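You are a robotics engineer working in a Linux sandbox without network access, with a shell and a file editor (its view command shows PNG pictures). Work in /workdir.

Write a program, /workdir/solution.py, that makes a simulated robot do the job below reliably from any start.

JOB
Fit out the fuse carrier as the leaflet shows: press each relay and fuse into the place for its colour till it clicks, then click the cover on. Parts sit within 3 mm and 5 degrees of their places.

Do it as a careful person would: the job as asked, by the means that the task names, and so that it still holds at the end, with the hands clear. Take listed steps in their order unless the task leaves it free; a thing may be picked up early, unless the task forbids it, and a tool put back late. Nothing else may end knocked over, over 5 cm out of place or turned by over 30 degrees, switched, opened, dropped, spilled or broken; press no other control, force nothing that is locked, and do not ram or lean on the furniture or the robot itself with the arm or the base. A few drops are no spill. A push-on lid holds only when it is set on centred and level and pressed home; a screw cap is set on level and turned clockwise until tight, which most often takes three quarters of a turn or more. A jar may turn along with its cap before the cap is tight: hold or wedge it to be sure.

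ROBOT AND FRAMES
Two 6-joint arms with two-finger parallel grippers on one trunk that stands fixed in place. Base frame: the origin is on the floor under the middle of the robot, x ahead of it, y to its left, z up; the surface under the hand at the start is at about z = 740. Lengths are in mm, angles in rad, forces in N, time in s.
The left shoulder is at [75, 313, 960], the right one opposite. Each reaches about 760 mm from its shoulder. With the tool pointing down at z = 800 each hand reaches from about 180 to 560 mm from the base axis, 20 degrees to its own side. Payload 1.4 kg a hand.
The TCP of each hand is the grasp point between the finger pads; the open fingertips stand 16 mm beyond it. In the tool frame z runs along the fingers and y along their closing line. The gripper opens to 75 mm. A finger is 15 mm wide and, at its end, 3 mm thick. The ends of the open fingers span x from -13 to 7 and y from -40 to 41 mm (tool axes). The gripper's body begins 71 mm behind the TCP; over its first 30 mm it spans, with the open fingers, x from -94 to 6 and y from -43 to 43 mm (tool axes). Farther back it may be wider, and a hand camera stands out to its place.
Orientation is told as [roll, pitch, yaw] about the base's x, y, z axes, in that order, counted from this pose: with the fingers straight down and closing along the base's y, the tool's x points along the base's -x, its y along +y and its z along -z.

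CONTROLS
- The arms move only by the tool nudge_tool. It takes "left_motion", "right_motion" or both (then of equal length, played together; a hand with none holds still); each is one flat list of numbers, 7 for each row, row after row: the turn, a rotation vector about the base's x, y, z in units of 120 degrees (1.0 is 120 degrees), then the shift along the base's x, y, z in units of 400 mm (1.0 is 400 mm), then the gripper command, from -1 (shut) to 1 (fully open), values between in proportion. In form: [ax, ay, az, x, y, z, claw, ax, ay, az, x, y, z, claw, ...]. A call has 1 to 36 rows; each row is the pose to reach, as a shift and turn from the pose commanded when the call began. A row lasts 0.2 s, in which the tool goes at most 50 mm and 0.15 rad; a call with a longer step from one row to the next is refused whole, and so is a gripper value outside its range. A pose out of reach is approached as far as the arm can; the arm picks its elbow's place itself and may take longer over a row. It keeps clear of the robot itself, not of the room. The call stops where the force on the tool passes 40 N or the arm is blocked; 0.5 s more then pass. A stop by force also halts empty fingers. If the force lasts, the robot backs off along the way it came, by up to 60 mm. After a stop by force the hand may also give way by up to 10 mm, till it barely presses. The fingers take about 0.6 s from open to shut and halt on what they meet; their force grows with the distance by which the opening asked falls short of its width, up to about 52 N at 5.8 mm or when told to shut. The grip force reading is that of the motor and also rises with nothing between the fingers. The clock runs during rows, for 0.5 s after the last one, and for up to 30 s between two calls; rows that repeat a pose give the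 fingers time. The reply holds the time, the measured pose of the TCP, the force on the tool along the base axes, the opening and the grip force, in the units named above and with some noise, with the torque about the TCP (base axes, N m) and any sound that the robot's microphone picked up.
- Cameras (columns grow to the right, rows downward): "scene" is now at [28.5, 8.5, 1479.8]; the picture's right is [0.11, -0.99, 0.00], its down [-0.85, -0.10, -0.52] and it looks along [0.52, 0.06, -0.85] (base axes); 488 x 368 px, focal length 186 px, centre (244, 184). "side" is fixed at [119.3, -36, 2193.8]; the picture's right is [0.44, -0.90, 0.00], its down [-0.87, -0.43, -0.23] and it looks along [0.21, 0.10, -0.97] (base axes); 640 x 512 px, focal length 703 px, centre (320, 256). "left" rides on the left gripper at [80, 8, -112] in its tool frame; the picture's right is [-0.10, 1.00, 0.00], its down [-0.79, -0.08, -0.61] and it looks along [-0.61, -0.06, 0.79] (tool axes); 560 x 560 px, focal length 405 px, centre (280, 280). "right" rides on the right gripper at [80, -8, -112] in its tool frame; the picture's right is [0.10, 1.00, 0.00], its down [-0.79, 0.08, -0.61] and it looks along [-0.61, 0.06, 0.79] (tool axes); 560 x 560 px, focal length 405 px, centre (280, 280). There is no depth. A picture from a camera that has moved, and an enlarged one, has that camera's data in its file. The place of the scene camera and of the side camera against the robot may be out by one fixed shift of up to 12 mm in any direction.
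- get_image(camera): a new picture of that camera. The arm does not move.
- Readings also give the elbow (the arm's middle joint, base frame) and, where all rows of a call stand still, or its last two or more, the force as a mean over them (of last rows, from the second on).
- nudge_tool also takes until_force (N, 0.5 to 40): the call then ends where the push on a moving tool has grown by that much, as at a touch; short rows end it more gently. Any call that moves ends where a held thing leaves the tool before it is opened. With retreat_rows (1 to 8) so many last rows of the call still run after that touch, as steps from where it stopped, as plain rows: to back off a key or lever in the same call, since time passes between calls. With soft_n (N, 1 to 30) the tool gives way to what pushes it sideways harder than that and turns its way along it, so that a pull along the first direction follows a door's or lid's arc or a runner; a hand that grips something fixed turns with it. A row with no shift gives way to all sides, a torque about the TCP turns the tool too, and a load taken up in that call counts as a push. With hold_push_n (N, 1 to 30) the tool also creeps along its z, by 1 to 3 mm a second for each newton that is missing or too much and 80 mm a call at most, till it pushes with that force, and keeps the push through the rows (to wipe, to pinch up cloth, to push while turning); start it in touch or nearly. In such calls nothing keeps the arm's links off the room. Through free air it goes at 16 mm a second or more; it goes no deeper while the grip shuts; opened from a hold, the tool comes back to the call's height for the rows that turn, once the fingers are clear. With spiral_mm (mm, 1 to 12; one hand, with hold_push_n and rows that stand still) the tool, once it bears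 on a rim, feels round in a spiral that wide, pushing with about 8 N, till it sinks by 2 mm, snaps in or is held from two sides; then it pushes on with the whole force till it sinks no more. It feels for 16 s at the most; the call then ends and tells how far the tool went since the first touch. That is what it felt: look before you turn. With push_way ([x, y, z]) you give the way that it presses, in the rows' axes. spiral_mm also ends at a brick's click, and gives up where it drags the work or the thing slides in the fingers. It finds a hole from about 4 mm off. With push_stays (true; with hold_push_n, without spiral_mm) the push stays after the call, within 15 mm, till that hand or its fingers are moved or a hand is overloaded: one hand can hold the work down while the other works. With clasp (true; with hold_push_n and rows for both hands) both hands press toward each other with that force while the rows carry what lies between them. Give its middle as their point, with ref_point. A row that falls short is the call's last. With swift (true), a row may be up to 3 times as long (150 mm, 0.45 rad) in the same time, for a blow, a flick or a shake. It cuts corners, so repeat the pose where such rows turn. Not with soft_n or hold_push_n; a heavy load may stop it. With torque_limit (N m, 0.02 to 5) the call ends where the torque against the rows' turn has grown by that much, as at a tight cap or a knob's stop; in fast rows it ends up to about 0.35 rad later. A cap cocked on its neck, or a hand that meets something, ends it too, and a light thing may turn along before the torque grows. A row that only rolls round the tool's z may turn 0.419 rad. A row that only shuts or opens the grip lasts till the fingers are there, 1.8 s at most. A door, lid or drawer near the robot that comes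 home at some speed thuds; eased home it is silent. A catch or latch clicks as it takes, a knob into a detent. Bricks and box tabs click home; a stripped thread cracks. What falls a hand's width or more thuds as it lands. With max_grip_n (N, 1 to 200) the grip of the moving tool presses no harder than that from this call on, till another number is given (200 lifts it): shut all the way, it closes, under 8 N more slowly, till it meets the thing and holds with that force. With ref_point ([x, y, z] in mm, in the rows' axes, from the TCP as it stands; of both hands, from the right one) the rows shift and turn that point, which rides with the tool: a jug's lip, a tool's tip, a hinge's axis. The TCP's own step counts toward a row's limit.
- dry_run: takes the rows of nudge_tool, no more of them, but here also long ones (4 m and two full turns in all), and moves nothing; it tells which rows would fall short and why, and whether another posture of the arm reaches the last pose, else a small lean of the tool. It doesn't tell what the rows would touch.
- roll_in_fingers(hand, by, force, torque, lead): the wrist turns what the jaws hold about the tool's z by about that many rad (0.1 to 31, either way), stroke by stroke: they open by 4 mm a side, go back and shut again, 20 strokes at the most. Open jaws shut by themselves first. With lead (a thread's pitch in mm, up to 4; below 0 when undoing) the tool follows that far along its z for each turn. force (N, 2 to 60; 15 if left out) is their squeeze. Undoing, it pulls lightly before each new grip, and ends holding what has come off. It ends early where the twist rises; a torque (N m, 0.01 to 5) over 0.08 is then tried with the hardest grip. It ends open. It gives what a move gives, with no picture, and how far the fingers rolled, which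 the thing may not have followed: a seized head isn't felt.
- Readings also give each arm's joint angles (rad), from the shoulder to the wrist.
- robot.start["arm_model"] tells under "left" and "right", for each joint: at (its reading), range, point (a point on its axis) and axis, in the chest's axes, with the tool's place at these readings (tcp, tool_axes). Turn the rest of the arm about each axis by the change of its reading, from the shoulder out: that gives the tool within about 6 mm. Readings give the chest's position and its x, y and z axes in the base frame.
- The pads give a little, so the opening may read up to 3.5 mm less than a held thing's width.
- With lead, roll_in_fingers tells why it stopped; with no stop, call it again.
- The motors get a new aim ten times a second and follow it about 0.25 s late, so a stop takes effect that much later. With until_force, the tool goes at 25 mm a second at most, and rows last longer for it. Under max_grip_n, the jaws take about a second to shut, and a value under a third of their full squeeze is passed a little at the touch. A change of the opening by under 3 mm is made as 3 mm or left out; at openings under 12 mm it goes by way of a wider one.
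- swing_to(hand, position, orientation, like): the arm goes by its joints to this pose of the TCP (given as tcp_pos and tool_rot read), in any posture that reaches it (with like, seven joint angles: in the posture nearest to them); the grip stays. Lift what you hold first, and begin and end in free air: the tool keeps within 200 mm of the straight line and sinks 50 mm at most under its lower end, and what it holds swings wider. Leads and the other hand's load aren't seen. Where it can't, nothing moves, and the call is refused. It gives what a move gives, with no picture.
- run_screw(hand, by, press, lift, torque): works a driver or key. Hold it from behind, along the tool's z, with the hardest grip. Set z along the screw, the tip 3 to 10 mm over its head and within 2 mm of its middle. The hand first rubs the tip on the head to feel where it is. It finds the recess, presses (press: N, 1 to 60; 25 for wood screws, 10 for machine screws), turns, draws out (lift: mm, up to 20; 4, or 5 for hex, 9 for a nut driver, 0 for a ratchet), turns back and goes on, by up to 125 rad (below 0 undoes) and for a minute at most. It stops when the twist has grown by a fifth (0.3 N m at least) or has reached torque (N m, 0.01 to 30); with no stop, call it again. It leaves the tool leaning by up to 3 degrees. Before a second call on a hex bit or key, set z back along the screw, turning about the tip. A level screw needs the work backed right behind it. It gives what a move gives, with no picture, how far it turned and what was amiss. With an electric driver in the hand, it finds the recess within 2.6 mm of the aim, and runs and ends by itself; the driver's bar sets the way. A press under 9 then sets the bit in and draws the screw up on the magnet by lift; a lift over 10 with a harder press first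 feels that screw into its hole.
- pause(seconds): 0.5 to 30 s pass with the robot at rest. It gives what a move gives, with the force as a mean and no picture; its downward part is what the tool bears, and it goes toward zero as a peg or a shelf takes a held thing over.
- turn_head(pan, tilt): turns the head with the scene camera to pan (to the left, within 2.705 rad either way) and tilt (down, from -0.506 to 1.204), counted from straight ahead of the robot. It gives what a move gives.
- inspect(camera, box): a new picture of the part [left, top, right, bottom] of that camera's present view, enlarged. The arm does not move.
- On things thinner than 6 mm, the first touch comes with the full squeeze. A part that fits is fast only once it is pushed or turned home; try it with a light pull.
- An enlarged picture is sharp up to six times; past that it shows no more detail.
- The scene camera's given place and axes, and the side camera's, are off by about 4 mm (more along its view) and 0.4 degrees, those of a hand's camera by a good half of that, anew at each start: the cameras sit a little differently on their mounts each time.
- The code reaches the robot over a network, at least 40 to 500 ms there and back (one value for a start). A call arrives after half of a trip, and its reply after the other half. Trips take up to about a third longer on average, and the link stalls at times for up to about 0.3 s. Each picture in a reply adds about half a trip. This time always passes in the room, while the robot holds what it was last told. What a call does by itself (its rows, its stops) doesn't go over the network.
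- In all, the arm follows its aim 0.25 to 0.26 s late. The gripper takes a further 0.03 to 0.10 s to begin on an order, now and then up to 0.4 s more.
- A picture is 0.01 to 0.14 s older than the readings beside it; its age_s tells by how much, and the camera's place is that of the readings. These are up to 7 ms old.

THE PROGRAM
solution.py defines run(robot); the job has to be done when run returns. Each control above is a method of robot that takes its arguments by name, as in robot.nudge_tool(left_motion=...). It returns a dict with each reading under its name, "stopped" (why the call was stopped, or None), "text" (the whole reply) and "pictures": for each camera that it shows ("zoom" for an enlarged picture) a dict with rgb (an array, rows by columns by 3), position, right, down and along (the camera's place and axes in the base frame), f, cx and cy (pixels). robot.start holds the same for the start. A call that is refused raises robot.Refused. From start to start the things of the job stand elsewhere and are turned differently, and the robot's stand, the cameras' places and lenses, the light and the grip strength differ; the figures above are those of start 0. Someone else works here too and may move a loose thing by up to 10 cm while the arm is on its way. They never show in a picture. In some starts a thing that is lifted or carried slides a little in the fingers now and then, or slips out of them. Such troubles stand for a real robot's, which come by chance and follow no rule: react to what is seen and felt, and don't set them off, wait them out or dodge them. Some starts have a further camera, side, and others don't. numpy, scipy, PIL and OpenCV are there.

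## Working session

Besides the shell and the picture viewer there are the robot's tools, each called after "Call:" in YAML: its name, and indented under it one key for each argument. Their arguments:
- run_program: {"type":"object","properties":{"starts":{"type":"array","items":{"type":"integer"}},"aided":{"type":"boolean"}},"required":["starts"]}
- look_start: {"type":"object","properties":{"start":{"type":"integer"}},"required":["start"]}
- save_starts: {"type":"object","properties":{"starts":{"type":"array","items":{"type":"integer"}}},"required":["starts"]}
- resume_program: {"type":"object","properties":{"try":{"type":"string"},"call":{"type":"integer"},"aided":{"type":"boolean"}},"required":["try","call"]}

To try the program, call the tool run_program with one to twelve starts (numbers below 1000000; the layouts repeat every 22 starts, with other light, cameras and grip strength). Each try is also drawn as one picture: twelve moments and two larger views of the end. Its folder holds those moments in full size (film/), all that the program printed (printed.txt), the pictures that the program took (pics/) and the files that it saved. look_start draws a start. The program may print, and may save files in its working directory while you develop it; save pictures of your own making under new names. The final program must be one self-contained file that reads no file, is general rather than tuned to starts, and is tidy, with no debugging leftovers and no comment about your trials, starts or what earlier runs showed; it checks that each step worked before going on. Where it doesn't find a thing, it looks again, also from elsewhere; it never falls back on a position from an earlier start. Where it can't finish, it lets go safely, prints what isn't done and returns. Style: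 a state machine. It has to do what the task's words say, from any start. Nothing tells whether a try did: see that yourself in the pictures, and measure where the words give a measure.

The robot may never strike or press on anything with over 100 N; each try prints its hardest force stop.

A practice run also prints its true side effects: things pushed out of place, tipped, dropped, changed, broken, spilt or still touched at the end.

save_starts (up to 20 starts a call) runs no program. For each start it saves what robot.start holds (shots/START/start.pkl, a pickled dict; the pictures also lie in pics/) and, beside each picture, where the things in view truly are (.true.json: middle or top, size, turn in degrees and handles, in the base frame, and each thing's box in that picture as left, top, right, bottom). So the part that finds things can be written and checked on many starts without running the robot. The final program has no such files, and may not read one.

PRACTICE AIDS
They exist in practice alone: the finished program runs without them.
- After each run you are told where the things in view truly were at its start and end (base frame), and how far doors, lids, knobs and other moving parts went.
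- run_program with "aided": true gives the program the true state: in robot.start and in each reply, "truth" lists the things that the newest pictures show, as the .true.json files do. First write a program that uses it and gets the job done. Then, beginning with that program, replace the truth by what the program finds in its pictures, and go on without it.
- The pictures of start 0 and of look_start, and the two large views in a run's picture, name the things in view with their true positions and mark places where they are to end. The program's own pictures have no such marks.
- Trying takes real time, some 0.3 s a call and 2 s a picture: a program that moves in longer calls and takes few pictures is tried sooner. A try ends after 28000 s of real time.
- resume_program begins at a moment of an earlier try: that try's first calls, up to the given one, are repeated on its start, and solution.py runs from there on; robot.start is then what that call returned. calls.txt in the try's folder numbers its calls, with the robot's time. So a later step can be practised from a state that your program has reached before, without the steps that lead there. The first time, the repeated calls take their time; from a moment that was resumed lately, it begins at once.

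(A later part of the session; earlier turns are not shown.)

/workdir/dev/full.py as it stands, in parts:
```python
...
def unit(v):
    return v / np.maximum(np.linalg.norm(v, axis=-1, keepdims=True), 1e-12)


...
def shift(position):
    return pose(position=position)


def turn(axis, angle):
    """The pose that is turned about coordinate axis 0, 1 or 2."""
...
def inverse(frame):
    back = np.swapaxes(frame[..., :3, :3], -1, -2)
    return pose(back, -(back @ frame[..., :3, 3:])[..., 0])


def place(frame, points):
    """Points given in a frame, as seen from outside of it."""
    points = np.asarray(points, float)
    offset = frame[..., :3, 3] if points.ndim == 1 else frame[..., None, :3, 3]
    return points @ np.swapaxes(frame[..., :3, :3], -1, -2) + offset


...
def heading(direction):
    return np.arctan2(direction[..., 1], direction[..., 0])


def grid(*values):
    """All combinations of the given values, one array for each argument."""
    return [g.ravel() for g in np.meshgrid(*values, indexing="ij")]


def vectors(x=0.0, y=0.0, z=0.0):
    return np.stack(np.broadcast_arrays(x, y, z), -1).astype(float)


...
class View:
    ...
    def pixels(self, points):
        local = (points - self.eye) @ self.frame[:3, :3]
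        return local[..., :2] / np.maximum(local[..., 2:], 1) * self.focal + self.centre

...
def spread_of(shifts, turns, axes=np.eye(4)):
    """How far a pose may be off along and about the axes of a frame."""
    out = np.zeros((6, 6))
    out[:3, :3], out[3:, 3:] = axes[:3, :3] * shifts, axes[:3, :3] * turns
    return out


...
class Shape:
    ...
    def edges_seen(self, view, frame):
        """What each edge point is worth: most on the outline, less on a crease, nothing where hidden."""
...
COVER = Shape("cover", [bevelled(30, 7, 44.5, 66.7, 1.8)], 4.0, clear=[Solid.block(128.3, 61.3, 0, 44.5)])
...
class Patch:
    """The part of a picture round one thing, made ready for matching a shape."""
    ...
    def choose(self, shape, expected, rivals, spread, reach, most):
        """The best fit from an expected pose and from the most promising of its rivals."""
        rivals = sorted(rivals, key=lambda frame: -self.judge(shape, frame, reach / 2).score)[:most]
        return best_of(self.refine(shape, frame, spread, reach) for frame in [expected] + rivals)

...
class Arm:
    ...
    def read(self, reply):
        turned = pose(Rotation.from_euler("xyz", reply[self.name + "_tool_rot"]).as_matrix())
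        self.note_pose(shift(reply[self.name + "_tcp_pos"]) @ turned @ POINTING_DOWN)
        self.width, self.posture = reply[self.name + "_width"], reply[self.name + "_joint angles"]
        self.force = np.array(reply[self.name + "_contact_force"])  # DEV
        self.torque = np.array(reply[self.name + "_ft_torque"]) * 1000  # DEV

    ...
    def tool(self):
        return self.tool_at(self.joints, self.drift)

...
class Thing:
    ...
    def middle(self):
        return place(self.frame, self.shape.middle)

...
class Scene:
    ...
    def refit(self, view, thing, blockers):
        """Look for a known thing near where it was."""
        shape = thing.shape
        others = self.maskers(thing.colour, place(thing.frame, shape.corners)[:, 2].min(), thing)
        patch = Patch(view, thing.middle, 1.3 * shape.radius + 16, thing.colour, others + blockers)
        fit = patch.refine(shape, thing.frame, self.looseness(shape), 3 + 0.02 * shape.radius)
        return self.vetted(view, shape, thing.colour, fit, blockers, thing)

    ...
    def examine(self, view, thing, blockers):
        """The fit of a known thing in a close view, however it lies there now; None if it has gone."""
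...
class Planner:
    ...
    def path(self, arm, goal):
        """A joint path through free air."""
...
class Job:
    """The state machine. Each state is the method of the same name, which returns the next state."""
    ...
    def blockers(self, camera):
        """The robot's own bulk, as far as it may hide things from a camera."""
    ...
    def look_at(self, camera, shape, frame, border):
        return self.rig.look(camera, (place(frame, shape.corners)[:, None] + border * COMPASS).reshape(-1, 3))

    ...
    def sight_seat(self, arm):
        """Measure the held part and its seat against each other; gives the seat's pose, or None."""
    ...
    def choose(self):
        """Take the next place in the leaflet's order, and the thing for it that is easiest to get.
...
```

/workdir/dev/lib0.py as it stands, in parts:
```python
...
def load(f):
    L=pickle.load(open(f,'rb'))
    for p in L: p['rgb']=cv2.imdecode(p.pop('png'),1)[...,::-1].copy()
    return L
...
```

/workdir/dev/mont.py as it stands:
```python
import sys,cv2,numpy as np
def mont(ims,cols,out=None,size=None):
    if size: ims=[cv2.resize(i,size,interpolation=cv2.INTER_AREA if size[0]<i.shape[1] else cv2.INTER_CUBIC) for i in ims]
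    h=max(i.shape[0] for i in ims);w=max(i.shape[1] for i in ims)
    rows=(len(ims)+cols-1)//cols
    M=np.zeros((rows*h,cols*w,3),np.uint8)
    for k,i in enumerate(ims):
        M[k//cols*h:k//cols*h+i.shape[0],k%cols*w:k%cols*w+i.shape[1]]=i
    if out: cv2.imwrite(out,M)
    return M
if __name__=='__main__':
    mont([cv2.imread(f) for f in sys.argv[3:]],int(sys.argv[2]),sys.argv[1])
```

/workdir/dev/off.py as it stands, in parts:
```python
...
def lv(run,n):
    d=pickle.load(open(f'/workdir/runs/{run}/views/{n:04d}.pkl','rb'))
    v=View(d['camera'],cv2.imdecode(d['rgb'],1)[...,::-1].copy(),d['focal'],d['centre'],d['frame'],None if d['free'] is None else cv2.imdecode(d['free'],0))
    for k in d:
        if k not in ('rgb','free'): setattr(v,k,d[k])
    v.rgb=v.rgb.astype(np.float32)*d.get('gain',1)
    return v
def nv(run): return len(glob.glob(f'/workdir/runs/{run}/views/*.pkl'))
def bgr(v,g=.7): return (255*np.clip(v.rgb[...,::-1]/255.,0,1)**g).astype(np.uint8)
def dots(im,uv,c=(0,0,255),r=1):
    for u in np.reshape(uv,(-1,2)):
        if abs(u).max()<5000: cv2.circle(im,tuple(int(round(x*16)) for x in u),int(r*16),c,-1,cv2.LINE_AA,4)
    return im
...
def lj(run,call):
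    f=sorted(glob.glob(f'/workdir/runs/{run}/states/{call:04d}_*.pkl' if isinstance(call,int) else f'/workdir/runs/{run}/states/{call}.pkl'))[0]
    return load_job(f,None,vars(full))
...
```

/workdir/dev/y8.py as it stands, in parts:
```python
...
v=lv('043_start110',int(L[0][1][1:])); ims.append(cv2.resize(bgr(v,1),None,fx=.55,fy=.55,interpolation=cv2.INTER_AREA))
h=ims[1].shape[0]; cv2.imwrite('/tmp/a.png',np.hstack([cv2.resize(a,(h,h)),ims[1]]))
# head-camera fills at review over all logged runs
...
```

```bash
cd /workdir/dev && cat > z5.py <<'E'
from off import *
for run,a,b in (('043_start110',222,242),('043_start208',203,214),('030_start25',0,0),('045_start10',189,197),('045_start32',195,204),('045_start120',185,190)):
    if not b:
        L=open(f'/workdir/runs/{run}/log.txt').read().split('\n'); a=int([l for l in L if 'STATE GRASP cover' in l][-1].split()[1][1:]); b=nv(run)
    print(run)
    for n in range(a,b):
        v=lv(run,n); t=[x for x in v.truth if 'cover' in x['name']]
        h=[(k,a) for k,a in v.arms.items() if a['hold'] is not None]
        if h and t and v.camera!='scene':
            A=h[0][1]; fr=A['tool']@A['hold']; print(' ',n,v.call,v.camera,t[0]['centre'],t[0]['yaw'],t[0]['tilt'],'err',(place(fr,np.array([0,0,33.3]))-t[0]['centre']).round(1),'yaw',np.degrees(heading(fr[:3,0])).round(1),np.degrees(np.arccos(fr[2,2])).round(1),A['joints'])
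        elif t and not h: print(' ',n,v.call,v.camera,t[0]['centre'],t[0]['yaw'],v.arms[v.camera]['joints'] if v.camera!='scene' else '')
E
python z5.py | uniq -f2; dev/lg 043_start110 1020 1044;  dev/lg 043_start208 930 950
```

```text
043_start110
  222 1027 scene [699.0, -206.0, 773.0] 15.0 
  223 1030 right [699.0, -206.0, 773.0] 15.0 [ 0.12  0.89  1.4  -0.08  0.11 -0.09]
  224 1033 right [699.0, -206.0, 773.0] 15.0 [ 0.12  0.93  1.32 -0.04  0.1  -0.08]
  225 1038 right [694.0, -209.0, 799.0] 15.0 0 err [19.2  7.2  2.3] yaw 15.3 0.3 [ 0.12  1.05  1.09  0.07  0.11 -0.08]
  226 1042 right [476.0, 123.0, 831.0] 104.0 0 err [-3.9 21.   1. ] yaw 104.6 0.1 [ 0.64  1.19  0.61  0.86  0.85 -0.97]
  227 1043 right [476.0, 123.0, 831.0] 104.0 0 err [-3.9 21.   1.3] yaw 104.5 0.3 [ 0.64  1.19  0.61  0.86  0.85 -0.97]
  229 1050 right [476.0, 127.0, 819.0] 104.0 1 err [-5.8 15.9  2.6] yaw 104.6 0.7 [ 0.64  1.28  0.48  0.92  0.86 -0.96]
  230 1051 right [476.0, 127.0, 819.0] 104.0 1 err [-5.7 15.8  2.2] yaw 104.6 0.7 [ 0.64  1.28  0.48  0.92  0.86 -0.96]
  232 1059 right [476.0, 128.0, 821.0] 105.0 2 err [-5.3 15.4  1.1] yaw 104.6 0.8 [ 0.65  1.32  0.38  0.99  0.85 -0.96]
  233 1060 right [476.0, 128.0, 821.0] 105.0 2 err [-5.6 15.4  1.1] yaw 104.5 1.1 [ 0.65  1.32  0.38  0.98  0.85 -0.96]
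  235 1068 right [474.0, 132.0, 825.0] 104.0 2 err [-4.  12.8 -1.3] yaw 104.7 0.5 [ 0.66  1.3   0.4   0.97  0.83 -0.95]
  236 1069 right [474.0, 132.0, 825.0] 104.0 2 err [-4.9 14.4  1.2] yaw 104.5 0.3 [ 0.66  1.3   0.4   0.97  0.83 -0.95]
  238 1078 right [473.0, 134.0, 810.0] 105.0 2 err [-0.3 11.7 -2.7] yaw 105.2 0.6 [ 0.65  1.26  0.57  0.84  0.86 -0.95]
  239 1079 right [473.0, 134.0, 810.0] 105.0 2 err [-0.9 13.4 -0.2] yaw 104.9 0.6 [ 0.65  1.26  0.57  0.84  0.86 -0.95]
  241 1082 right [472.0, 133.0, 837.0] 105.0 2 err [-2.1  9.5 -0.3] yaw 104.5 0.8 [ 0.65  1.31  0.35  1.02  0.86 -0.96]
043_start208
  203 938 right [761.0, -323.0, 773.0] 19.0 [-0.12  1.14  0.89  0.2   0.37 -0.31]
  204 943 right [753.0, -325.0, 795.0] 19.0 2 err [ 2.5 -6.2  5.3] yaw 18.9 1.5 [-0.11  1.34  0.49  0.41  0.35 -0.31]
  205 947 right [565.0, 68.0, 819.0] 89.0 1 err [ 2.5 -2.8  8.4] yaw 88.2 0.5 [ 0.47  1.21  0.58  0.75  0.81 -0.87]
  206 948 right [565.0, 68.0, 819.0] 89.0 1 err [  2.4 -13.2   4.1] yaw 88.4 22.2 [ 0.47  1.21  0.58  0.75  0.81 -0.87]
  208 955 right [570.0, 63.0, 815.0] 89.0 3 err [-1.4  1.   8.7] yaw 88.2 0.4 [ 0.38  1.09  1.08  0.04  1.09 -0.59]
  209 956 right [570.0, 63.0, 815.0] 89.0 3 err [-1.1  1.   8.8] yaw 88.3 0.4 [ 0.38  1.09  1.08  0.04  1.09 -0.59]
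  211 963 right [574.0, 63.0, 817.0] 89.0 1 err [-4.4 -1.4  4.4] yaw 88.0 0.5 [ 0.39  1.09  1.07  0.06  1.08 -0.64]
  212 964 right [574.0, 63.0, 817.0] 89.0 1 err [-4.2 -2.3  1.4] yaw 88.0 0.6 [ 0.39  1.09  1.07  0.06  1.08 -0.64]
030_start25
  209 908 right [692.0, -224.0, 773.0] 173.0 [ 0.18  0.87  1.44 -0.08 -0.21  0.13]
  210 916 right [686.0, -225.0, 799.0] 173.0 1 err [ 5.6 -3.3  2.6] yaw 173.0 0.6 [ 0.16  0.96  1.27  0.01 -0.19  0.11]
  211 920 right [476.0, 121.0, 828.0] -78.0 0 err [0.9 3.4 0.2] yaw -78.0 0.3 [ 0.6   1.09  0.82  0.73  0.88 -1.  ]
  212 921 right [476.0, 121.0, 828.0] -78.0 0 err [0.9 3.3 0.2] yaw -77.9 0.3 [ 0.6   1.09  0.82  0.73  0.88 -1.  ]
  214 929 right [476.0, 125.0, 827.0] -77.0 2 err [-2.5  6.9  0.9] yaw -77.4 0.2 [ 0.61  1.14  0.72  0.8   0.89 -1.01]
  215 930 right [476.0, 125.0, 827.0] -77.0 2 err [-2.1  7.   1.4] yaw -77.2 1.2 [ 0.61  1.14  0.72  0.8   0.89 -1.01]
  217 937 right [476.0, 122.0, 820.0] -78.0 1 err [-2.1  2.2  3.9] yaw -77.7 0.7 [ 0.61  1.1   0.83  0.71  0.88 -1.01]
  218 938 right [476.0, 122.0, 820.0] -78.0 1 err [-1.9  0.4  1.3] yaw -77.9 0.1 [ 0.61  1.1   0.83  0.71  0.88 -1.01]
  220 945 right [475.0, 133.0, 817.0] -78.0 1 err [-4.8  1.6  5.3] yaw -77.5 0.6 [ 0.62  1.15  0.73  0.75  0.87 -0.99]
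  221 946 right [475.0, 133.0, 817.0] -78.0 1 err [-4.9  1.6  5.3] yaw -77.6 0.6 [ 0.62  1.15  0.73  0.75  0.87 -0.99]
  223 953 right [477.0, 129.0, 816.0] -77.0 1 err [-6.7  5.9  7.3] yaw -77.4 0.6 [ 0.61  1.14  0.77  0.72  0.88 -1.01]
  224 954 right [477.0, 129.0, 816.0] -77.0 1 err [-6.2  4.1  4.2] yaw -77.4 0.6 [ 0.61  1.14  0.77  0.72  0.88 -1.01]
  226 961 right [476.0, 127.0, 821.0] -77.0 1 err [-3.5  1.7  3. ] yaw -77.5 0.4 [ 0.61  1.14  0.75  0.76  0.88 -1.01]
  227 962 right [476.0, 127.0, 821.0] -77.0 1 err [-3.5  1.7  3.5] yaw -77.4 0.6 [ 0.61  1.14  0.75  0.76  0.88 -1.01]
045_start10
  189 863 right [764.0, -322.0, 773.0] 20.0 [-0.12  1.17  0.83  0.23  0.38 -0.33]
  190 866 right [764.0, -322.0, 773.0] 20.0 [-0.15  1.05  1.15 -0.08  0.42 -0.29]
  191 874 right [759.0, -323.0, 799.0] 20.0 1 err [-2.2 -6.3  4.2] yaw 19.8 0.7 [-0.13  1.14  0.98  0.01  0.41 -0.29]
  192 885 left [364.0, 14.0, 773.0] 110.0 [-0.9   0.54  1.73  0.71  0.48 -1.16]
  193 890 left [360.0, 16.0, 805.0] 110.0 1 err [ 0.8 -2.  -1.8] yaw 109.9 0.6 [-0.86  0.55  1.71  0.7   0.47 -1.11]
  194 894 left [568.0, 68.0, 829.0] 89.0 0 err [ 1.6 -4.2 -0.7] yaw 88.3 0.1 [-0.46  0.94  0.97  0.76  0.19 -0.34]
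  195 895 left [568.0, 68.0, 829.0] 89.0 0 err [ 1.4 -4.3 -1. ] yaw 87.7 0.3 [-0.46  0.94  0.97  0.76  0.19 -0.34]
045_start32
  195 885 right [764.0, -322.0, 773.0] 20.0 [-0.12  1.16  0.84  0.22  0.38 -0.32]
  196 888 right [764.0, -322.0, 773.0] 20.0 [-0.14  1.06  1.14 -0.07  0.42 -0.28]
  197 891 right [764.0, -322.0, 773.0] 20.0 [-0.13  1.08  1.09 -0.05  0.38 -0.26]
  198 900 right [758.0, -324.0, 798.0] 20.0 1 err [ 0.8 -3.4  4.1] yaw 20.1 1.0 [-0.13  1.14  0.97  0.04  0.42 -0.29]
  199 911 left [406.0, 75.0, 773.0] 88.0 [-0.66  0.38  2.01  0.33  0.27 -0.51]
  200 919 left [402.0, 76.0, 805.0] 88.0 1 err [ 2.6  1.  -1.1] yaw 88.0 0.4 [-0.64  0.42  1.94  0.36  0.27 -0.49]
  201 923 left [568.0, 66.0, 834.0] 89.0 0 err [ 2.5  0.7 -0.5] yaw 88.4 0.3 [-0.46  0.95  0.93  0.79  0.21 -0.34]
  202 924 left [568.0, 66.0, 834.0] 89.0 0 err [ 2.5  0.6 -0.6] yaw 88.1 0.3 [-0.46  0.95  0.93  0.79  0.21 -0.34]
045_start120
  185 844 scene [764.0, -322.0, 773.0] 20.0 
  186 847 right [764.0, -322.0, 773.0] 20.0 [-0.12  1.16  0.84  0.22  0.38 -0.32]
  187 855 right [756.0, -316.0, 797.0] 20.0 1 err [  1.5 -14.7   4.2] yaw 19.7 1.1 [-0.11  1.38  0.42  0.44  0.37 -0.32]
  188 866 left [388.0, 84.0, 773.0] 91.0 [-0.7   0.33  2.08  0.35  0.32 -0.6 ]
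  189 871 left [384.0, 86.0, 805.0] 91.0 1 err [ 0.2 -1.6 -1.7] yaw 90.9 0.7 [-0.66  0.37  2.02  0.36  0.3  -0.56]bash: dev/lg: No such file or directory
bash: dev/lg: No such file or directory
```

```bash
cd /workdir; awk '{c=substr($1,2)+0} c>=1027 && c<=1038' runs/043_start110/log.txt | grep -v -E " no |path|settle" | cut -c1-150;  awk '{c=substr($1,2)+0} c>=882 && c<=892' runs/045_start32/log.txt | grep -v -E " no |path|settle" | cut -c1-150; cd dev; cat > z7.py <<'E'
"""all approaches of the cover: error of the seen pose against the truth"""
from off import *
import os,re
def vec(s): return [np.array([float(x) for x in m.split()]) for m in re.findall(r'\[([^\]]*)\]',s)]
E=[]
for d in sorted(glob.glob('/workdir/runs/02[8-9]*')+glob.glob('/workdir/runs/0[34]*')):
    run=os.path.basename(d)
    if not os.path.exists(d+'/log.txt'): continue
    st=None
    for l in open(d+'/log.txt'):
        if 'STATE' in l: st=f"{int(l.split()[0][1:]):04d}_APPROACH" if 'APPROACH cover' in l else None; k=0
        if st and '  reach' in l: r=l
        if st and '  seen' in l:
            if k==0: E.append((run,st,int(l.split()[1][1:]),vec(r)[1][0],float(r.split(']')[1].split()[0])))
            k+=1
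pickle.dump(E,open('/tmp/app.pkl','wb')); print(len(E))
E
python z7.py; cat > z8.py <<'E'
from off import *
def setarms(job,v):
    for a in job.rig.arms:
        A=v.arms[a.name]; a.joints,a.drift,a.width=A['joints'],A['drift'],A['width']
        if A['hold'] is not None: a.hold=A['hold']
if __name__=='__main__':
  for run,st,n,ang,op in pickle.load(open('/tmp/app.pkl','rb'))[int(sys.argv[1])::2]:
    v=lv(run,n); job=lj(run,st); setarms(job,v); th=job.thing; sc=job.scene
    t=[x for x in v.truth if 'cover' in x['name']]
    if not t: continue
    t=np.array(t[0]['centre'])[:2]; b=job.blockers(v.camera)
    f0=sc.refit(v,th,b)
    try: f=sc.examine(v,th,b)
    except Setback: f=None
    print(run,ang,op,'head',(th.middle[:2]-t).round(),'refit',(f0.frame[:2,3]-t).round(),'%.0f %.2f'%(f0.score,f0.support),*(['None'] if f is None else [] if np.allclose(f.frame,f0.frame) else ['exam',(f.frame[:2,3]-t).round(),'%.0f %.2f'%(f.score,f.support)]),flush=True)
E
(python z8.py 0 > /tmp/z0.txt 2>&1 &  python z8.py 1 > /tmp/z1.txt 2>&1; wait); cat /tmp/z0.txt /tmp/z1.txt | sort -k2,2n
```

```text
c1027 v222 1295s   found cover dark [ 700.7 -201.9 795.99] 210.75 0.71 0.65 1.00
c1027 v222 1299s STATE APPROACH cover t=1554
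c1027 v222 1299s   reach right dark [ 700.7 -201.9 795.99] 26.00 [-54.]
c1030 v223 1304s   examined 144.06 0.79 0.84 0.58
c1030 v223 1304s   seen 0.79 0.84 0.58 [10.5 0.6 0.18 -0.06 -0.12 -0.6 ] -0.13
c1030 v223 1304s   reach right dark [ 711.24 -201.38 795.99] 26.00 [-54.]
c1033 v224 1306s   examined 136.60 0.73 0.78 0.57
c1033 v224 1306s   seen 0.73 0.78 0.57 [ 6.55 1.4 0. -0.06 0.14 0.44] -0.37
c1033 v224 1306s STATE GRASP cover t=1568
c1035 v224 1308s   at grasp [-0.57 -1.55 -0.11 -0.07 -0.08 -0.04] [-1.4 0. 0.9] 0.71
c1037 v224 1310s   lifted 0.00 [-5.19 -1.25 26.86] [ 3. 0.9 -2.5]
c1037 v224 1310s STATE DECIDE cover t=1576
c1038 v225 1311s   hold right 13.60 0.69 0.93 0.41 [-0.92 -0.59 -0.53 0.15 0.01 0.04]
c1038 v225 1311s   held [1] [-54.07] [0.98] [ 3.79 0.55 50.92] 2.28
c1038 v225 1311s STATE SET_IN cover t=1576
c882 v194 964s STATE APPROACH cover t=1212
c882 v194 964s   reach right dark [ 763.13 -322.44 795.76] 26.00 [-54.]
c885 v195 968s   examined 125.97 0.63 0.90 0.56
c885 v195 968s   seen 0.63 0.90 0.56 [ 4.59 -1.19 1.53 -0.13 -0.17 -0.46] 1.10
c885 v195 968s   reach right dark [ 767.78 -323.73 795.76] 26.00 [-60.]
c888 v196 969s   examined 126.61 0.43 0.92 0.61
c888 v196 969s   seen 0.43 0.92 0.61 [10.94 2.8 1.57 0.03 -0.02 -1.96] 1.50
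c888 v196 969s   reach right dark [ 778.98 -321.7 795.76] 26.00 [-60.]
c891 v197 971s   examined 132.57 0.61 0.88 0.53
c891 v197 971s   seen 0.61 0.88 0.53 [-13.78 -3.87 2.45 -0.3 -0.06 2.69] 2.04
c891 v197 971s STATE GRASP cover t=1228
64
028_start7 -66.0 72.0 head [-4. -3.] refit [-2. -5.] 136 0.65
029_start15 -66.0 26.0 head [6. 5.] refit [-5. -9.] 96 0.73
035_start29 -66.0 72.0 head [-4.  1.] refit [-1. -2.] 141 0.76
029_start15 -60.0 26.0 head [7. 5.] refit [6. 1.] 122 0.62 exam [ 4. -4.] 128 0.70
043_start235 -60.0 26.0 head [10. 11.] refit [ 7. 13.] 136 0.58
028_start11 -54.0 72.0 head [7. 8.] refit [9. 5.] 205 0.71
028_start13 -54.0 72.0 head [-3.  6.] refit [2. 5.] 122 0.64
029_start15 -54.0 26.0 head [-10. -17.] refit [1. 3.] 119 0.51 exam [2. 2.] 133 0.67
029_start16 -54.0 72.0 head [-5.  2.] refit [-2. -4.] 205 0.66
030_start21 -54.0 72.0 head [4. 5.] refit [7. 3.] 154 0.70
030_start21 -54.0 72.0 head [5. 5.] refit [7. 3.] 160 0.70 exam [7. 3.] 164 0.73
030_start25 -54.0 26.0 head [ 1. -2.] refit [ 6. -5.] 140 0.80
032_start33 -54.0 72.0 head [5. 7.] refit [7. 4.] 150 0.66 exam [8. 3.] 156 0.70
035_start22 -54.0 26.0 head [4. 5.] refit [4. 3.] 148 0.84
035_start32 -54.0 26.0 head [-2.  1.] refit [ 4. -2.] 126 0.62
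035_start35 -54.0 72.0 head [-4.  7.] refit [-0.  5.] 125 0.72
037_start104 -54.0 72.0 head [-6.  3.] refit [-4. -2.] 134 0.58
043_start110 -54.0 26.0 head [2. 4.] refit [12.  5.] 145 0.80
043_start110 -54.0 26.0 head [2. 4.] refit [4. 4.] 148 0.83
043_start208 -54.0 26.0 head [-2. -4.] refit [ 1. -6.] 133 0.71
043_start208 -54.0 26.0 head [-3. -5.] refit [ 1. -7.] 135 0.72
043_start242 -54.0 26.0 head [1. 3.] refit [2. 2.] 154 0.83
045_start10 -54.0 26.0 head [-2. -5.] refit [ 1. -7.] 131 0.70 exam [ 0. -8.] 134 0.74
045_start120 -54.0 26.0 head [-2. -3.] refit [-0. -5.] 141 0.76
045_start32 -54.0 26.0 head [-1. -0.] refit [ 4. -2.] 126 0.63
029_start19 -48.0 26.0 head [-4.  9.] refit [-0.  7.] 162 0.80
030_start2 -48.0 26.0 head [9. 6.] refit [25.  3.] 154 0.70 exam [23.  3.] 158 0.74
033_start24 -48.0 26.0 head [9. 3.] refit [21.  1.] 144 0.75
045_start120 -48.0 72.0 head [-1. -2.] refit [ 1. -1.] 153 0.75
045_start120 -48.0 72.0 head [-4. -2.] refit [ 1. -2.] 148 0.74
029_start20 -42.0 72.0 head [ 2. -0.] refit [ 4. -1.] 193 0.81
028_start12 -36.0 26.0 head [ 1. -2.] refit [ 2. -3.] 173 0.86
029_start18 -36.0 72.0 head [-8. -2.] refit [-6. -5.] 209 0.78 exam [-7. -5.] 213 0.80
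032_start8 -36.0 26.0 head [0. 2.] refit [ 3. -0.] 171 0.86
035_start30 -36.0 26.0 head [1. 3.] refit [3. 1.] 171 0.85
035_start34 -36.0 26.0 head [ 1. -3.] refit [ 3. -5.] 163 0.84
043_start287 -36.0 26.0 head [2. 5.] refit [4. 4.] 163 0.80
028_start4 -30.0 72.0 head [-10.  -5.] refit [ -9. -15.] 208 0.78
030_start28 -30.0 72.0 head [-4. -4.] refit [ -6. -10.] 214 0.78 exam [-5. -9.] 223 0.83
031_start31 -30.0 26.0 head [-4.  0.] refit [ 7. -7.] 138 0.65 exam [-1. -5.] 157 0.83
033_start26 -30.0 72.0 head [-8. -2.] refit [-5. -7.] 191 0.61 exam [ -5. -13.] 226 0.83
035_start29 -30.0 26.0 head [-10.   1.] refit [-7.  1.] 158 0.76
035_start32 -30.0 72.0 head [-1.  1.] refit [ 2. -1.] 210 0.74
043_start248 -30.0 72.0 head [-5. -4.] refit [ -3. -10.] 241 0.78 exam [-4. -9.] 245 0.81
045_start10 -30.0 72.0 head [-2. -2.] refit [ 1. -2.] 197 0.74
045_start120 -30.0 72.0 head [-4. -6.] refit [ 0. -2.] 212 0.72
045_start32 -30.0 72.0 head [0. 3.] refit [ 2. -0.] 195 0.77
028_start11 -24.0 26.0 head [2. 1.] refit [-1.  1.] 177 0.83
028_start7 -24.0 72.0 head [-6. -3.] refit [-6.  0.] 229 0.74
030_start27 -24.0 72.0 head [1. 4.] refit [3. 1.] 233 0.83
032_start27 -24.0 72.0 head [2. 4.] refit [4. 1.] 236 0.84
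032_start5 -24.0 72.0 head [-0. -1.] refit [ 1. -4.] 229 0.82
035_start34 -24.0 26.0 head [ 1. -2.] refit [ 2. -6.] 173 0.86
029_start17 -12.0 26.0 head [-0. -2.] refit [-0. -5.] 175 0.82
030_start36 -12.0 26.0 head [-9. -3.] refit [-11.  -8.] 180 0.87
028_start13 -6.0 26.0 head [-6.  1.] refit [-5.  2.] 77 0.84
029_start15 -6.0 26.0 head [1. 4.] refit [ 4. -2.] 170 0.83
035_start22 -6.0 26.0 head [1. 4.] refit [4. 3.] 175 0.84
043_start110 -6.0 26.0 head [2. 3.] refit [-0.  1.] 179 0.87
043_start235 -6.0 26.0 head [7. 6.] refit [6. 3.] 180 0.87
043_start242 -6.0 26.0 head [-1.  3.] refit [1. 2.] 185 0.86
030_start2 -0.0 26.0 head [4. 6.] refit [7. 1.] 177 0.84
033_start24 -0.0 26.0 head [5. 1.] refit [10. -1.] 166 0.82
028_start13 6.0 26.0 head [-8.  2.] refit [-5. -1.] 173 0.78
```

```bash
cd /workdir/dev; cat > z9.py <<'E'
from z8 import *
for run,st,n,ang,op in pickle.load(open('/tmp/app.pkl','rb'))[int(sys.argv[1])::2]:
    if ang>-30: continue
    v=lv(run,n); job=lj(run,st); setarms(job,v); th=job.thing; sc=job.scene
    t=[x for x in v.truth if 'cover' in x['name']]
    if not t: continue
    t=np.array(t[0]['centre'])[:2]; b=job.blockers(v.camera); out=[]
    s=unit((th.middle-v.eye)[:2]); R=np.array([s,[-s[1],s[0]]])
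    for xy,z,tl in ((29,1.5,.003),(2,2,.003),(1,2,.003),(.5,1.5,.003)):
        sc.looseness=lambda shape: spread_of((xy,xy,z),(tl,tl,.3))
        f=sc.refit(v,th,b); out.append('%4.0f %3.0f %4.1f %.2f |'%(*(R@(f.frame[:2,3]-t)),f.frame[2,3]-740,f.support))
    print('%-13s'%run,ang,op,'%4.0f %3.0f |'%tuple(R@(th.middle[:2]-t)),*out,flush=True)
E
(python z9.py 0 > /tmp/z0.txt 2>&1 &  python z9.py 1 > /tmp/z1.txt 2>&1; wait); cat /tmp/z0.txt /tmp/z1.txt | sort -k3,3n -k2,2n | head -28
```

```text
029_start15   -66.0 26.0    8  -2 |  -10  -1 -1.8 0.74 |    8  -2 -1.8 0.70 |    8  -2 -1.8 0.70 |    8  -2 -1.8 0.70 |
029_start15   -60.0 26.0    8  -3 |    4  -4  0.8 0.62 |    8  -5  0.3 0.58 |    8  -5  0.3 0.59 |    8  -3  0.4 0.56 |
043_start235  -60.0 26.0   15  -3 |   15   2  2.2 0.58 |   15   1  2.3 0.57 |   15  -2  2.2 0.40 |   15  -3  1.9 0.41 |
029_start15   -54.0 26.0  -20  -1 |    3   1  0.2 0.52 |  -19  -2  0.2 0.37 |  -20  -2  0.2 0.37 |  -20  -1  0.1 0.34 |
030_start25   -54.0 26.0    1  -2 |    6  -4  1.6 0.80 |    3  -4  1.6 0.79 |    2  -4  1.7 0.78 |    1  -3  1.8 0.61 |
035_start22   -54.0 26.0    5   4 |    4   1  0.2 0.84 |    5   1  0.2 0.84 |    5   1  0.2 0.84 |    5   2 -0.4 0.77 |
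035_start32   -54.0 26.0   -1   1 |    3  -3  1.7 0.62 |   -0  -4  2.3 0.65 |   -1  -1 -0.0 0.43 |   -1   0 -0.7 0.37 |
043_start110  -54.0 26.0    3   3 |    6   3  0.8 0.83 |    4   3  0.9 0.83 |    3   3  0.9 0.83 |    3   3  0.9 0.83 |
043_start110  -54.0 26.0    3   3 |   13   0  0.6 0.79 |    6   1  0.8 0.82 |    4   1  1.1 0.79 |    3   2  1.3 0.75 |
043_start208  -54.0 26.0   -3  -3 |   -1  -6  1.5 0.71 |   -2  -6  1.6 0.70 |   -3  -6  1.7 0.70 |   -3  -4 -0.7 0.37 |
043_start208  -54.0 26.0   -4  -3 |   -2  -7  1.7 0.72 |   -2  -7  1.8 0.71 |   -4  -7  1.8 0.71 |   -4  -4 -1.4 0.32 |
043_start242  -54.0 26.0    2   3 |    2   1  1.1 0.83 |    2   1  1.1 0.83 |    2   2  1.1 0.83 |    2   2  1.2 0.83 |
045_start10   -54.0 26.0   -4  -4 |   -1  -7  0.6 0.70 |   -3  -7  0.8 0.72 |   -3  -7  0.5 0.67 |   -3  -4  0.3 0.38 |
045_start120  -54.0 26.0   -3  -2 |   -2  -5  2.4 0.76 |   -2  -5  2.4 0.76 |   -3  -4  2.5 0.76 |   -3  -4  2.5 0.71 |
045_start32   -54.0 26.0   -1  -0 |    3  -3  1.7 0.62 |    0  -3  2.3 0.65 |   -1  -3  2.4 0.62 |   -1  -1  2.4 0.50 |
029_start19   -48.0 26.0   -3   9 |    1   7  1.8 0.80 |    0   7  1.9 0.80 |   -2   7  1.9 0.76 |   -2   8  1.9 0.74 |
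030_start2    -48.0 26.0    9   5 |   25   1  1.1 0.70 |   10   2  1.2 0.65 |    9   2  0.6 0.56 |    9   5  2.1 0.38 |
033_start24   -48.0 26.0    9   2 |   21  -1 -0.1 0.75 |   13  -0  0.0 0.74 |   10  -0  0.1 0.70 |    9   1  1.3 0.52 |
028_start12   -36.0 26.0    0  -2 |    1  -4  0.6 0.86 |    1  -4  0.6 0.86 |    1  -4  0.6 0.85 |    0  -4  0.6 0.85 |
032_start8    -36.0 26.0    0   2 |    3   0 -0.2 0.86 |    3   0 -0.1 0.86 |    1   0 -0.0 0.84 |    0   0 -0.0 0.81 |
035_start30   -36.0 26.0    1   3 |    3   1 -0.0 0.85 |    3   1 -0.0 0.85 |    2   1  0.1 0.83 |    1   1  0.1 0.82 |
035_start34   -36.0 26.0   -0  -4 |    1  -5  0.9 0.84 |    1  -5  0.9 0.84 |    0  -5  1.0 0.83 |   -0  -5  1.0 0.82 |
043_start287  -36.0 26.0    2   5 |    4   4  0.1 0.80 |    4   4  0.2 0.81 |    3   4  0.3 0.80 |    2   4  0.3 0.79 |
031_start31   -30.0 26.0   -3  -1 |   10  -4 -2.5 0.66 |   -4  -3 -2.9 0.55 |   -4  -3 -2.9 0.56 |   -3  -1  2.2 0.32 |
035_start29   -30.0 26.0    8  -6 |    6  -4 -0.7 0.76 |    9  -4 -0.7 0.74 |    9  -4 -0.7 0.74 |    8  -4 -0.6 0.74 |
028_start7    -66.0 72.0   -5   1 |   -5  -2  2.4 0.65 |   -5  -2  2.5 0.66 |   -5  -1  2.5 0.62 |   -5   0  2.4 0.58 |
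035_start29   -66.0 72.0   -3   3 |   -2  -1  1.0 0.76 |   -2  -1  1.1 0.75 |   -2   3  1.0 0.65 |   -3   3  1.1 0.66 |
028_start11   -54.0 72.0    0  11 |    4   9  0.7 0.71 |    3   9  0.9 0.71 |    1  10  1.4 0.68 |    0  10  1.5 0.67 |
```

```bash
cd /workdir/dev; cat > z10.py <<'E'
from off import *
import copy,os
def mk(along,tilts,sz,st,zs=(0,),most=8,st2=None):
    def sight_cover(self, arm, carrier):
        frame = arm.tool @ arm.hold
        view = self.look_at("scene", COVER, frame, 15)
        view.frame = carrier @ inverse(self.scene.carrier) @ view.frame
        patch = Patch(view, place(frame, COVER.middle), COVER.radius + 30, "dark", self.blockers("scene"), 360)
        grip = shift(place(frame, COVER.middle)) @ turn(2, heading(arm.tool[:3, 1]))
        x, y, z, tilt = grid((-3, 0, 3), along, zs, np.radians(tilts))
        rivals = grip @ shift(vectors(x, y, z)) @ turn(0, tilt) @ inverse(grip) @ frame
        fit = patch.choose(COVER, frame, rivals, spread_of((3, 3, sz), (st, st2 or st, 0.02), grip), 3.0, most)
        if fit.support > 0.4: arm.hold = inverse(arm.tool) @ fit.frame
    return sight_cover
W=np.arange(-24,25,3); T=np.arange(-6,7,2)
V={'old':Job.sight_cover,'a':mk(W,T,.3,.02),'b':mk(W,T,.05,.02,st2=.003),'c':mk(W,T,.3,.01,st2=.003)}
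E=pickle.load(open('/tmp/cov.pkl','rb')); G={}
for e in E: G.setdefault(e[:2],[]).append(e)
R=[]
for (run,st),es in list(G.items())[int(sys.argv[1])::2]:
    vs={n:lv(run,n) for e in es for n in range(e[2]-2,e[2]+1)}
    res={}
    for name,f in V.items():
        job=lj(run,st); arm=job.holder; Job.sight_cover=f; got=[]
        sc=job.sight_carrier
        job.sight_carrier=lambda a:(got.append(sc(a)),got[-1])[1]
        for _,_,n,k,tr,t,seat in es:
            q=[vs[n-2],vs[n-1],vs[n]]
            def look(cam,points=None):
                v=copy.copy(q.pop(0))
                for a in job.rig.arms: A=v.arms[a.name]; a.joints,a.drift,a.width=A['joints'],A['drift'],A['width']
                return v
            job.rig.look=look
            if name!='old': job.check_hold=lambda a: look(0)
            try: job.sight_seat(arm)
            except Setback as x: print(x); continue
            C=got[-1] if got[-1] is not None else job.scene.carrier
            F=inverse(C)@arm.tool@arm.hold
            err=C[:3,:3]@(place(F,np.array([0,0,33.3]))-(0,0,25.3))-tr
            res.setdefault(k,{})[name]=np.r_[err,np.degrees(np.arccos(F[2,2]))-t['tilt']]
    for k in res: print('%-13s'%run,k,*['%5.1f %5.1f %5.1f %4.1f |'%tuple(e) for e in res[k].values()],flush=True); R.append(res[k])
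pickle.dump(R,open(f'/tmp/r{sys.argv[1]}.pkl','wb'))
E
cat > z11.py <<'E'
import pickle,numpy as np
np.set_printoptions(precision=2,suppress=True)
R=pickle.load(open('/tmp/r0.pkl','rb'))+pickle.load(open('/tmp/r1.pkl','rb'))
for k in R[0]:
    e=np.array([r[k] for r in R if k in r]); h=np.hypot(e[:,0],e[:,1]); print(k,len(e),'med',np.median(e,0),'mad',1.5*np.median(abs(e-np.median(e,0)),0),'h',np.percentile(h,[50,75,90,100]))
E
time (python z10.py 0 > /tmp/z0.txt 2>&1 &  python z10.py 1 > /tmp/z1.txt 2>&1; wait); cat /tmp/z0.txt /tmp/z1.txt | sort | grep -E "start(25|110|208|120|24|13|19|29) "; python z11.py
```

```text
028_start13   0  -1.3  -0.1  -0.0  0.8 |  -1.3  -0.1   0.0  0.8 |  -1.4  -0.1   0.1  0.5 |  -1.3  -0.1   0.2  0.4 |
028_start13   0  -3.4  -0.3   2.3 -0.2 |  -4.2  -0.1   4.4  0.8 |  -4.1  -0.1   4.1  0.7 |  -4.6  -0.3   4.0 -0.3 |
028_start13   1  -5.6  -0.1   6.5  0.0 |  -4.6  -0.1   4.9  0.1 |  -4.5  -0.1   4.6 -0.0 |  -4.4  -0.1   4.5  0.0 |
029_start19   0  -4.0   1.8   5.7  1.5 |  -4.8  -1.4   7.9  1.8 |  -4.9  -1.3   7.9  1.8 |  -4.8  -1.4   7.9  2.0 |
029_start19   1  -1.7  -1.0   1.2 -0.4 |  -5.0  -1.8   6.7  1.0 |  -5.1  -1.8   6.9  1.0 |  -5.0  -1.7   6.6  0.8 |
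029_start19   2  -1.4  -1.0   1.4 -0.5 |  -4.9  -0.9   7.2  2.3 |  -4.9  -1.9   7.5  1.3 |  -4.7  -1.8   7.1  1.0 |
030_start25   0  -1.2   0.1   0.6  0.9 |  -1.2   0.1   0.6  0.9 |  -1.4   0.1   1.1  0.3 |  -1.2   0.1   0.7  0.6 |
030_start25   1  -4.8   3.4   4.2  0.0 |  -2.2  -0.2   1.2 -1.2 |  -2.7  -0.3   2.1 -0.9 |  -2.2  -0.2   1.2 -1.1 |
030_start25   2  -3.4  -0.3   1.9 -0.4 |  -2.6  -0.1   0.5 -0.4 |  -3.1  -0.3   1.4 -0.3 |  -2.7  -0.1   0.6 -0.3 |
030_start25   3  -5.0  -6.4   6.0  0.1 |  -3.1  -0.9   1.1 -0.4 |  -3.5  -1.1   2.0 -0.1 |  -3.1  -0.9   1.1 -0.4 |
030_start25   4  -9.5  -0.6  10.4  0.5 |  -2.0  -0.5   0.9  0.3 |  -2.6  -0.6   1.8  0.6 |  -2.1  -0.5   1.0  0.3 |
030_start25   5 -12.6  -0.4  12.9  0.5 |  -2.0   0.1   0.5  0.2 |  -2.7  -0.0   1.7  0.7 |  -2.1   0.1   0.6  0.3 |
033_start24   0  -1.8  -0.9   2.1 -0.6 |  -0.6  -0.6   0.1 -0.9 |  -0.6   0.4  -0.1  0.1 |  -0.7   0.2   0.1  0.5 |
033_start24   1  -4.2  -1.1   6.5  0.8 |  -0.5  -0.5   0.4 -1.2 |  -0.6  -0.4   0.4 -0.2 |  -0.7  -0.4   0.7 -0.2 |
035_start29   0   0.9  -1.6  -2.6  1.2 |  -1.5  -0.4   0.4  0.3 |  -1.6  -0.4   0.8  0.3 |  -1.5  -0.4   0.7  0.4 |
043_start110  0  -1.2  -0.0   0.5  0.9 |  -1.4  -0.0   0.9  0.9 |  -1.3   0.0   0.9  0.5 |  -1.3   0.0   0.9  0.4 |
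043_start110  0  -5.8  11.7   3.1  0.8 |  -1.4  -0.3   1.1  1.2 |  -1.6  -0.3   1.5  0.5 |  -1.3  -0.3   1.1  0.1 |
043_start110  1  -3.6  11.5  -1.5 -0.2 |  -2.0   0.1   0.7 -0.7 |  -2.2   0.1   1.0  0.1 |  -2.1   0.1   0.7 -0.0 |
043_start110  2  -7.6   4.0   2.5  3.8 |  -2.0  -0.7   1.0 -0.2 |  -2.2  -0.7   1.3 -0.1 |  -2.0  -0.7   1.0 -0.1 |
043_start110  3 -10.8   8.9   6.7 -1.2 |  -1.3  -0.7   1.2 -0.4 |  -1.6  -0.7   1.6 -0.2 |  -1.4  -0.7   1.3 -0.3 |
043_start110  4  -4.2   6.4   2.6 -1.2 |  -0.9  -0.6  -0.1 -0.1 |  -1.3  -0.5   0.6 -0.2 |  -1.0  -0.5   0.2 -0.3 |
043_start208  0  -1.3 -14.5   3.3 18.2 |  -2.1   0.5   9.1  5.5 |  -2.4   0.5   9.4  5.6 |  -2.2   0.5   9.1  5.5 |
043_start208  1  -2.5  -0.7   1.6 -0.8 |  -7.0  -0.7  13.4  6.2 |  -7.1  -0.7  13.7  6.0 |  -6.8  -0.7  13.4  5.9 |
043_start208  2  -1.4  -0.6   0.8 -0.6 | -12.2   0.7  13.0  1.6 | -10.3  -4.6  13.4 -0.2 | -10.1  -4.5  13.1 -0.1 |
045_start120  0  -0.3  -0.1  -0.4  0.1 | -20.4  -0.4   1.9  2.6 | -22.5  -0.7   1.9  0.3 | -20.5  -0.7   1.9  2.2 |
045_start120  0  -4.9  -0.1   4.5  0.9 |  -1.6  -0.5  -0.3  1.2 |  -1.6  -0.5  -0.3  0.8 |  -1.6  -0.5  -0.2  0.6 |
045_start120  1  -5.4  -0.3   6.2  0.7 |  -1.9  -0.8   1.2  1.6 |  -2.0  -0.8   1.3  1.2 |  -2.0  -0.7   1.3  1.2 |
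045_start120  2  -6.4   0.2   6.5  0.7 |  -2.3  -0.4   0.7  1.5 |  -2.5  -0.4   0.8  1.3 |  -2.4  -0.4   0.7  1.3 |
045_start120  3  -6.5  -0.2   8.3  0.9 | -26.9  -0.1   1.5  1.3 | -26.9  -0.2   1.5  1.1 | -26.8  -0.2   1.5  1.1 |
045_start120  4  -7.4   0.8   8.5  0.8 | -41.1   1.1   0.6  1.3 | -41.3   1.3   0.8  1.2 | -41.1   1.2   0.5  1.2 |
045_start120  5  -5.6   0.4   6.4  0.8 | -41.0   3.3   0.8  1.1 | -41.3   3.3   1.1  0.9 | -41.0   3.3   0.7  1.0 |
old 67 med [-1.93 -0.01  0.8   0.58] mad [1.46 0.71 1.95 0.69] h [ 2.14  4.65  8.31 14.54]
a 67 med [-2.02 -0.13  0.64  0.76] mad [1.62 0.66 0.88 0.97] h [ 2.09  5.02 21.24 41.16]
b 67 med [-2.36 -0.26  0.88  0.47] mad [1.86 0.65 1.22 0.81] h [ 2.42  5.16 22.85 41.41]
c 67 med [-2.08 -0.21  0.73  0.4 ] mad [1.57 0.68 0.8  0.94] h [ 2.16  5.02 23.07 41.15]
real	5m12.794s
user	7m28.645s
sys	0m4.837s
```

```bash
cd /workdir/dev; cat > z12.py <<'E'
from off import *
ims=[]
for run,n,st in (('045_start10',197,'0904_CHECK'),):
    v=lv(run,n); job=lj(run,st); fr=job.scene.carrier@job.socket.seat
    k=3; im=cv2.resize(bgr(v),None,fx=k,fy=k,interpolation=cv2.INTER_CUBIC)
    w=COVER.edges_seen(v,fr)
    ims.append(dots(im,(v.pixels(place(fr,COVER.points[w>0]))+.5)*k-.5,(255,0,255),1))
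v=lv('045_start120',195); job=lj('045_start120','0871_SET_IN'); fr=shift((2,0,14))@job.scene.carrier@job.socket.seat
im=cv2.resize(bgr(v),None,fx=k,fy=k,interpolation=cv2.INTER_CUBIC); w=COVER.edges_seen(v,fr)
ims.append(dots(im,(v.pixels(place(fr,COVER.points[w>0]))+.5)*k-.5,(255,0,255),1))
cv2.imwrite('/tmp/a.png',np.vstack([i[200:930] for i in ims]))
E
python z12.py
```

```text
(no output)
```

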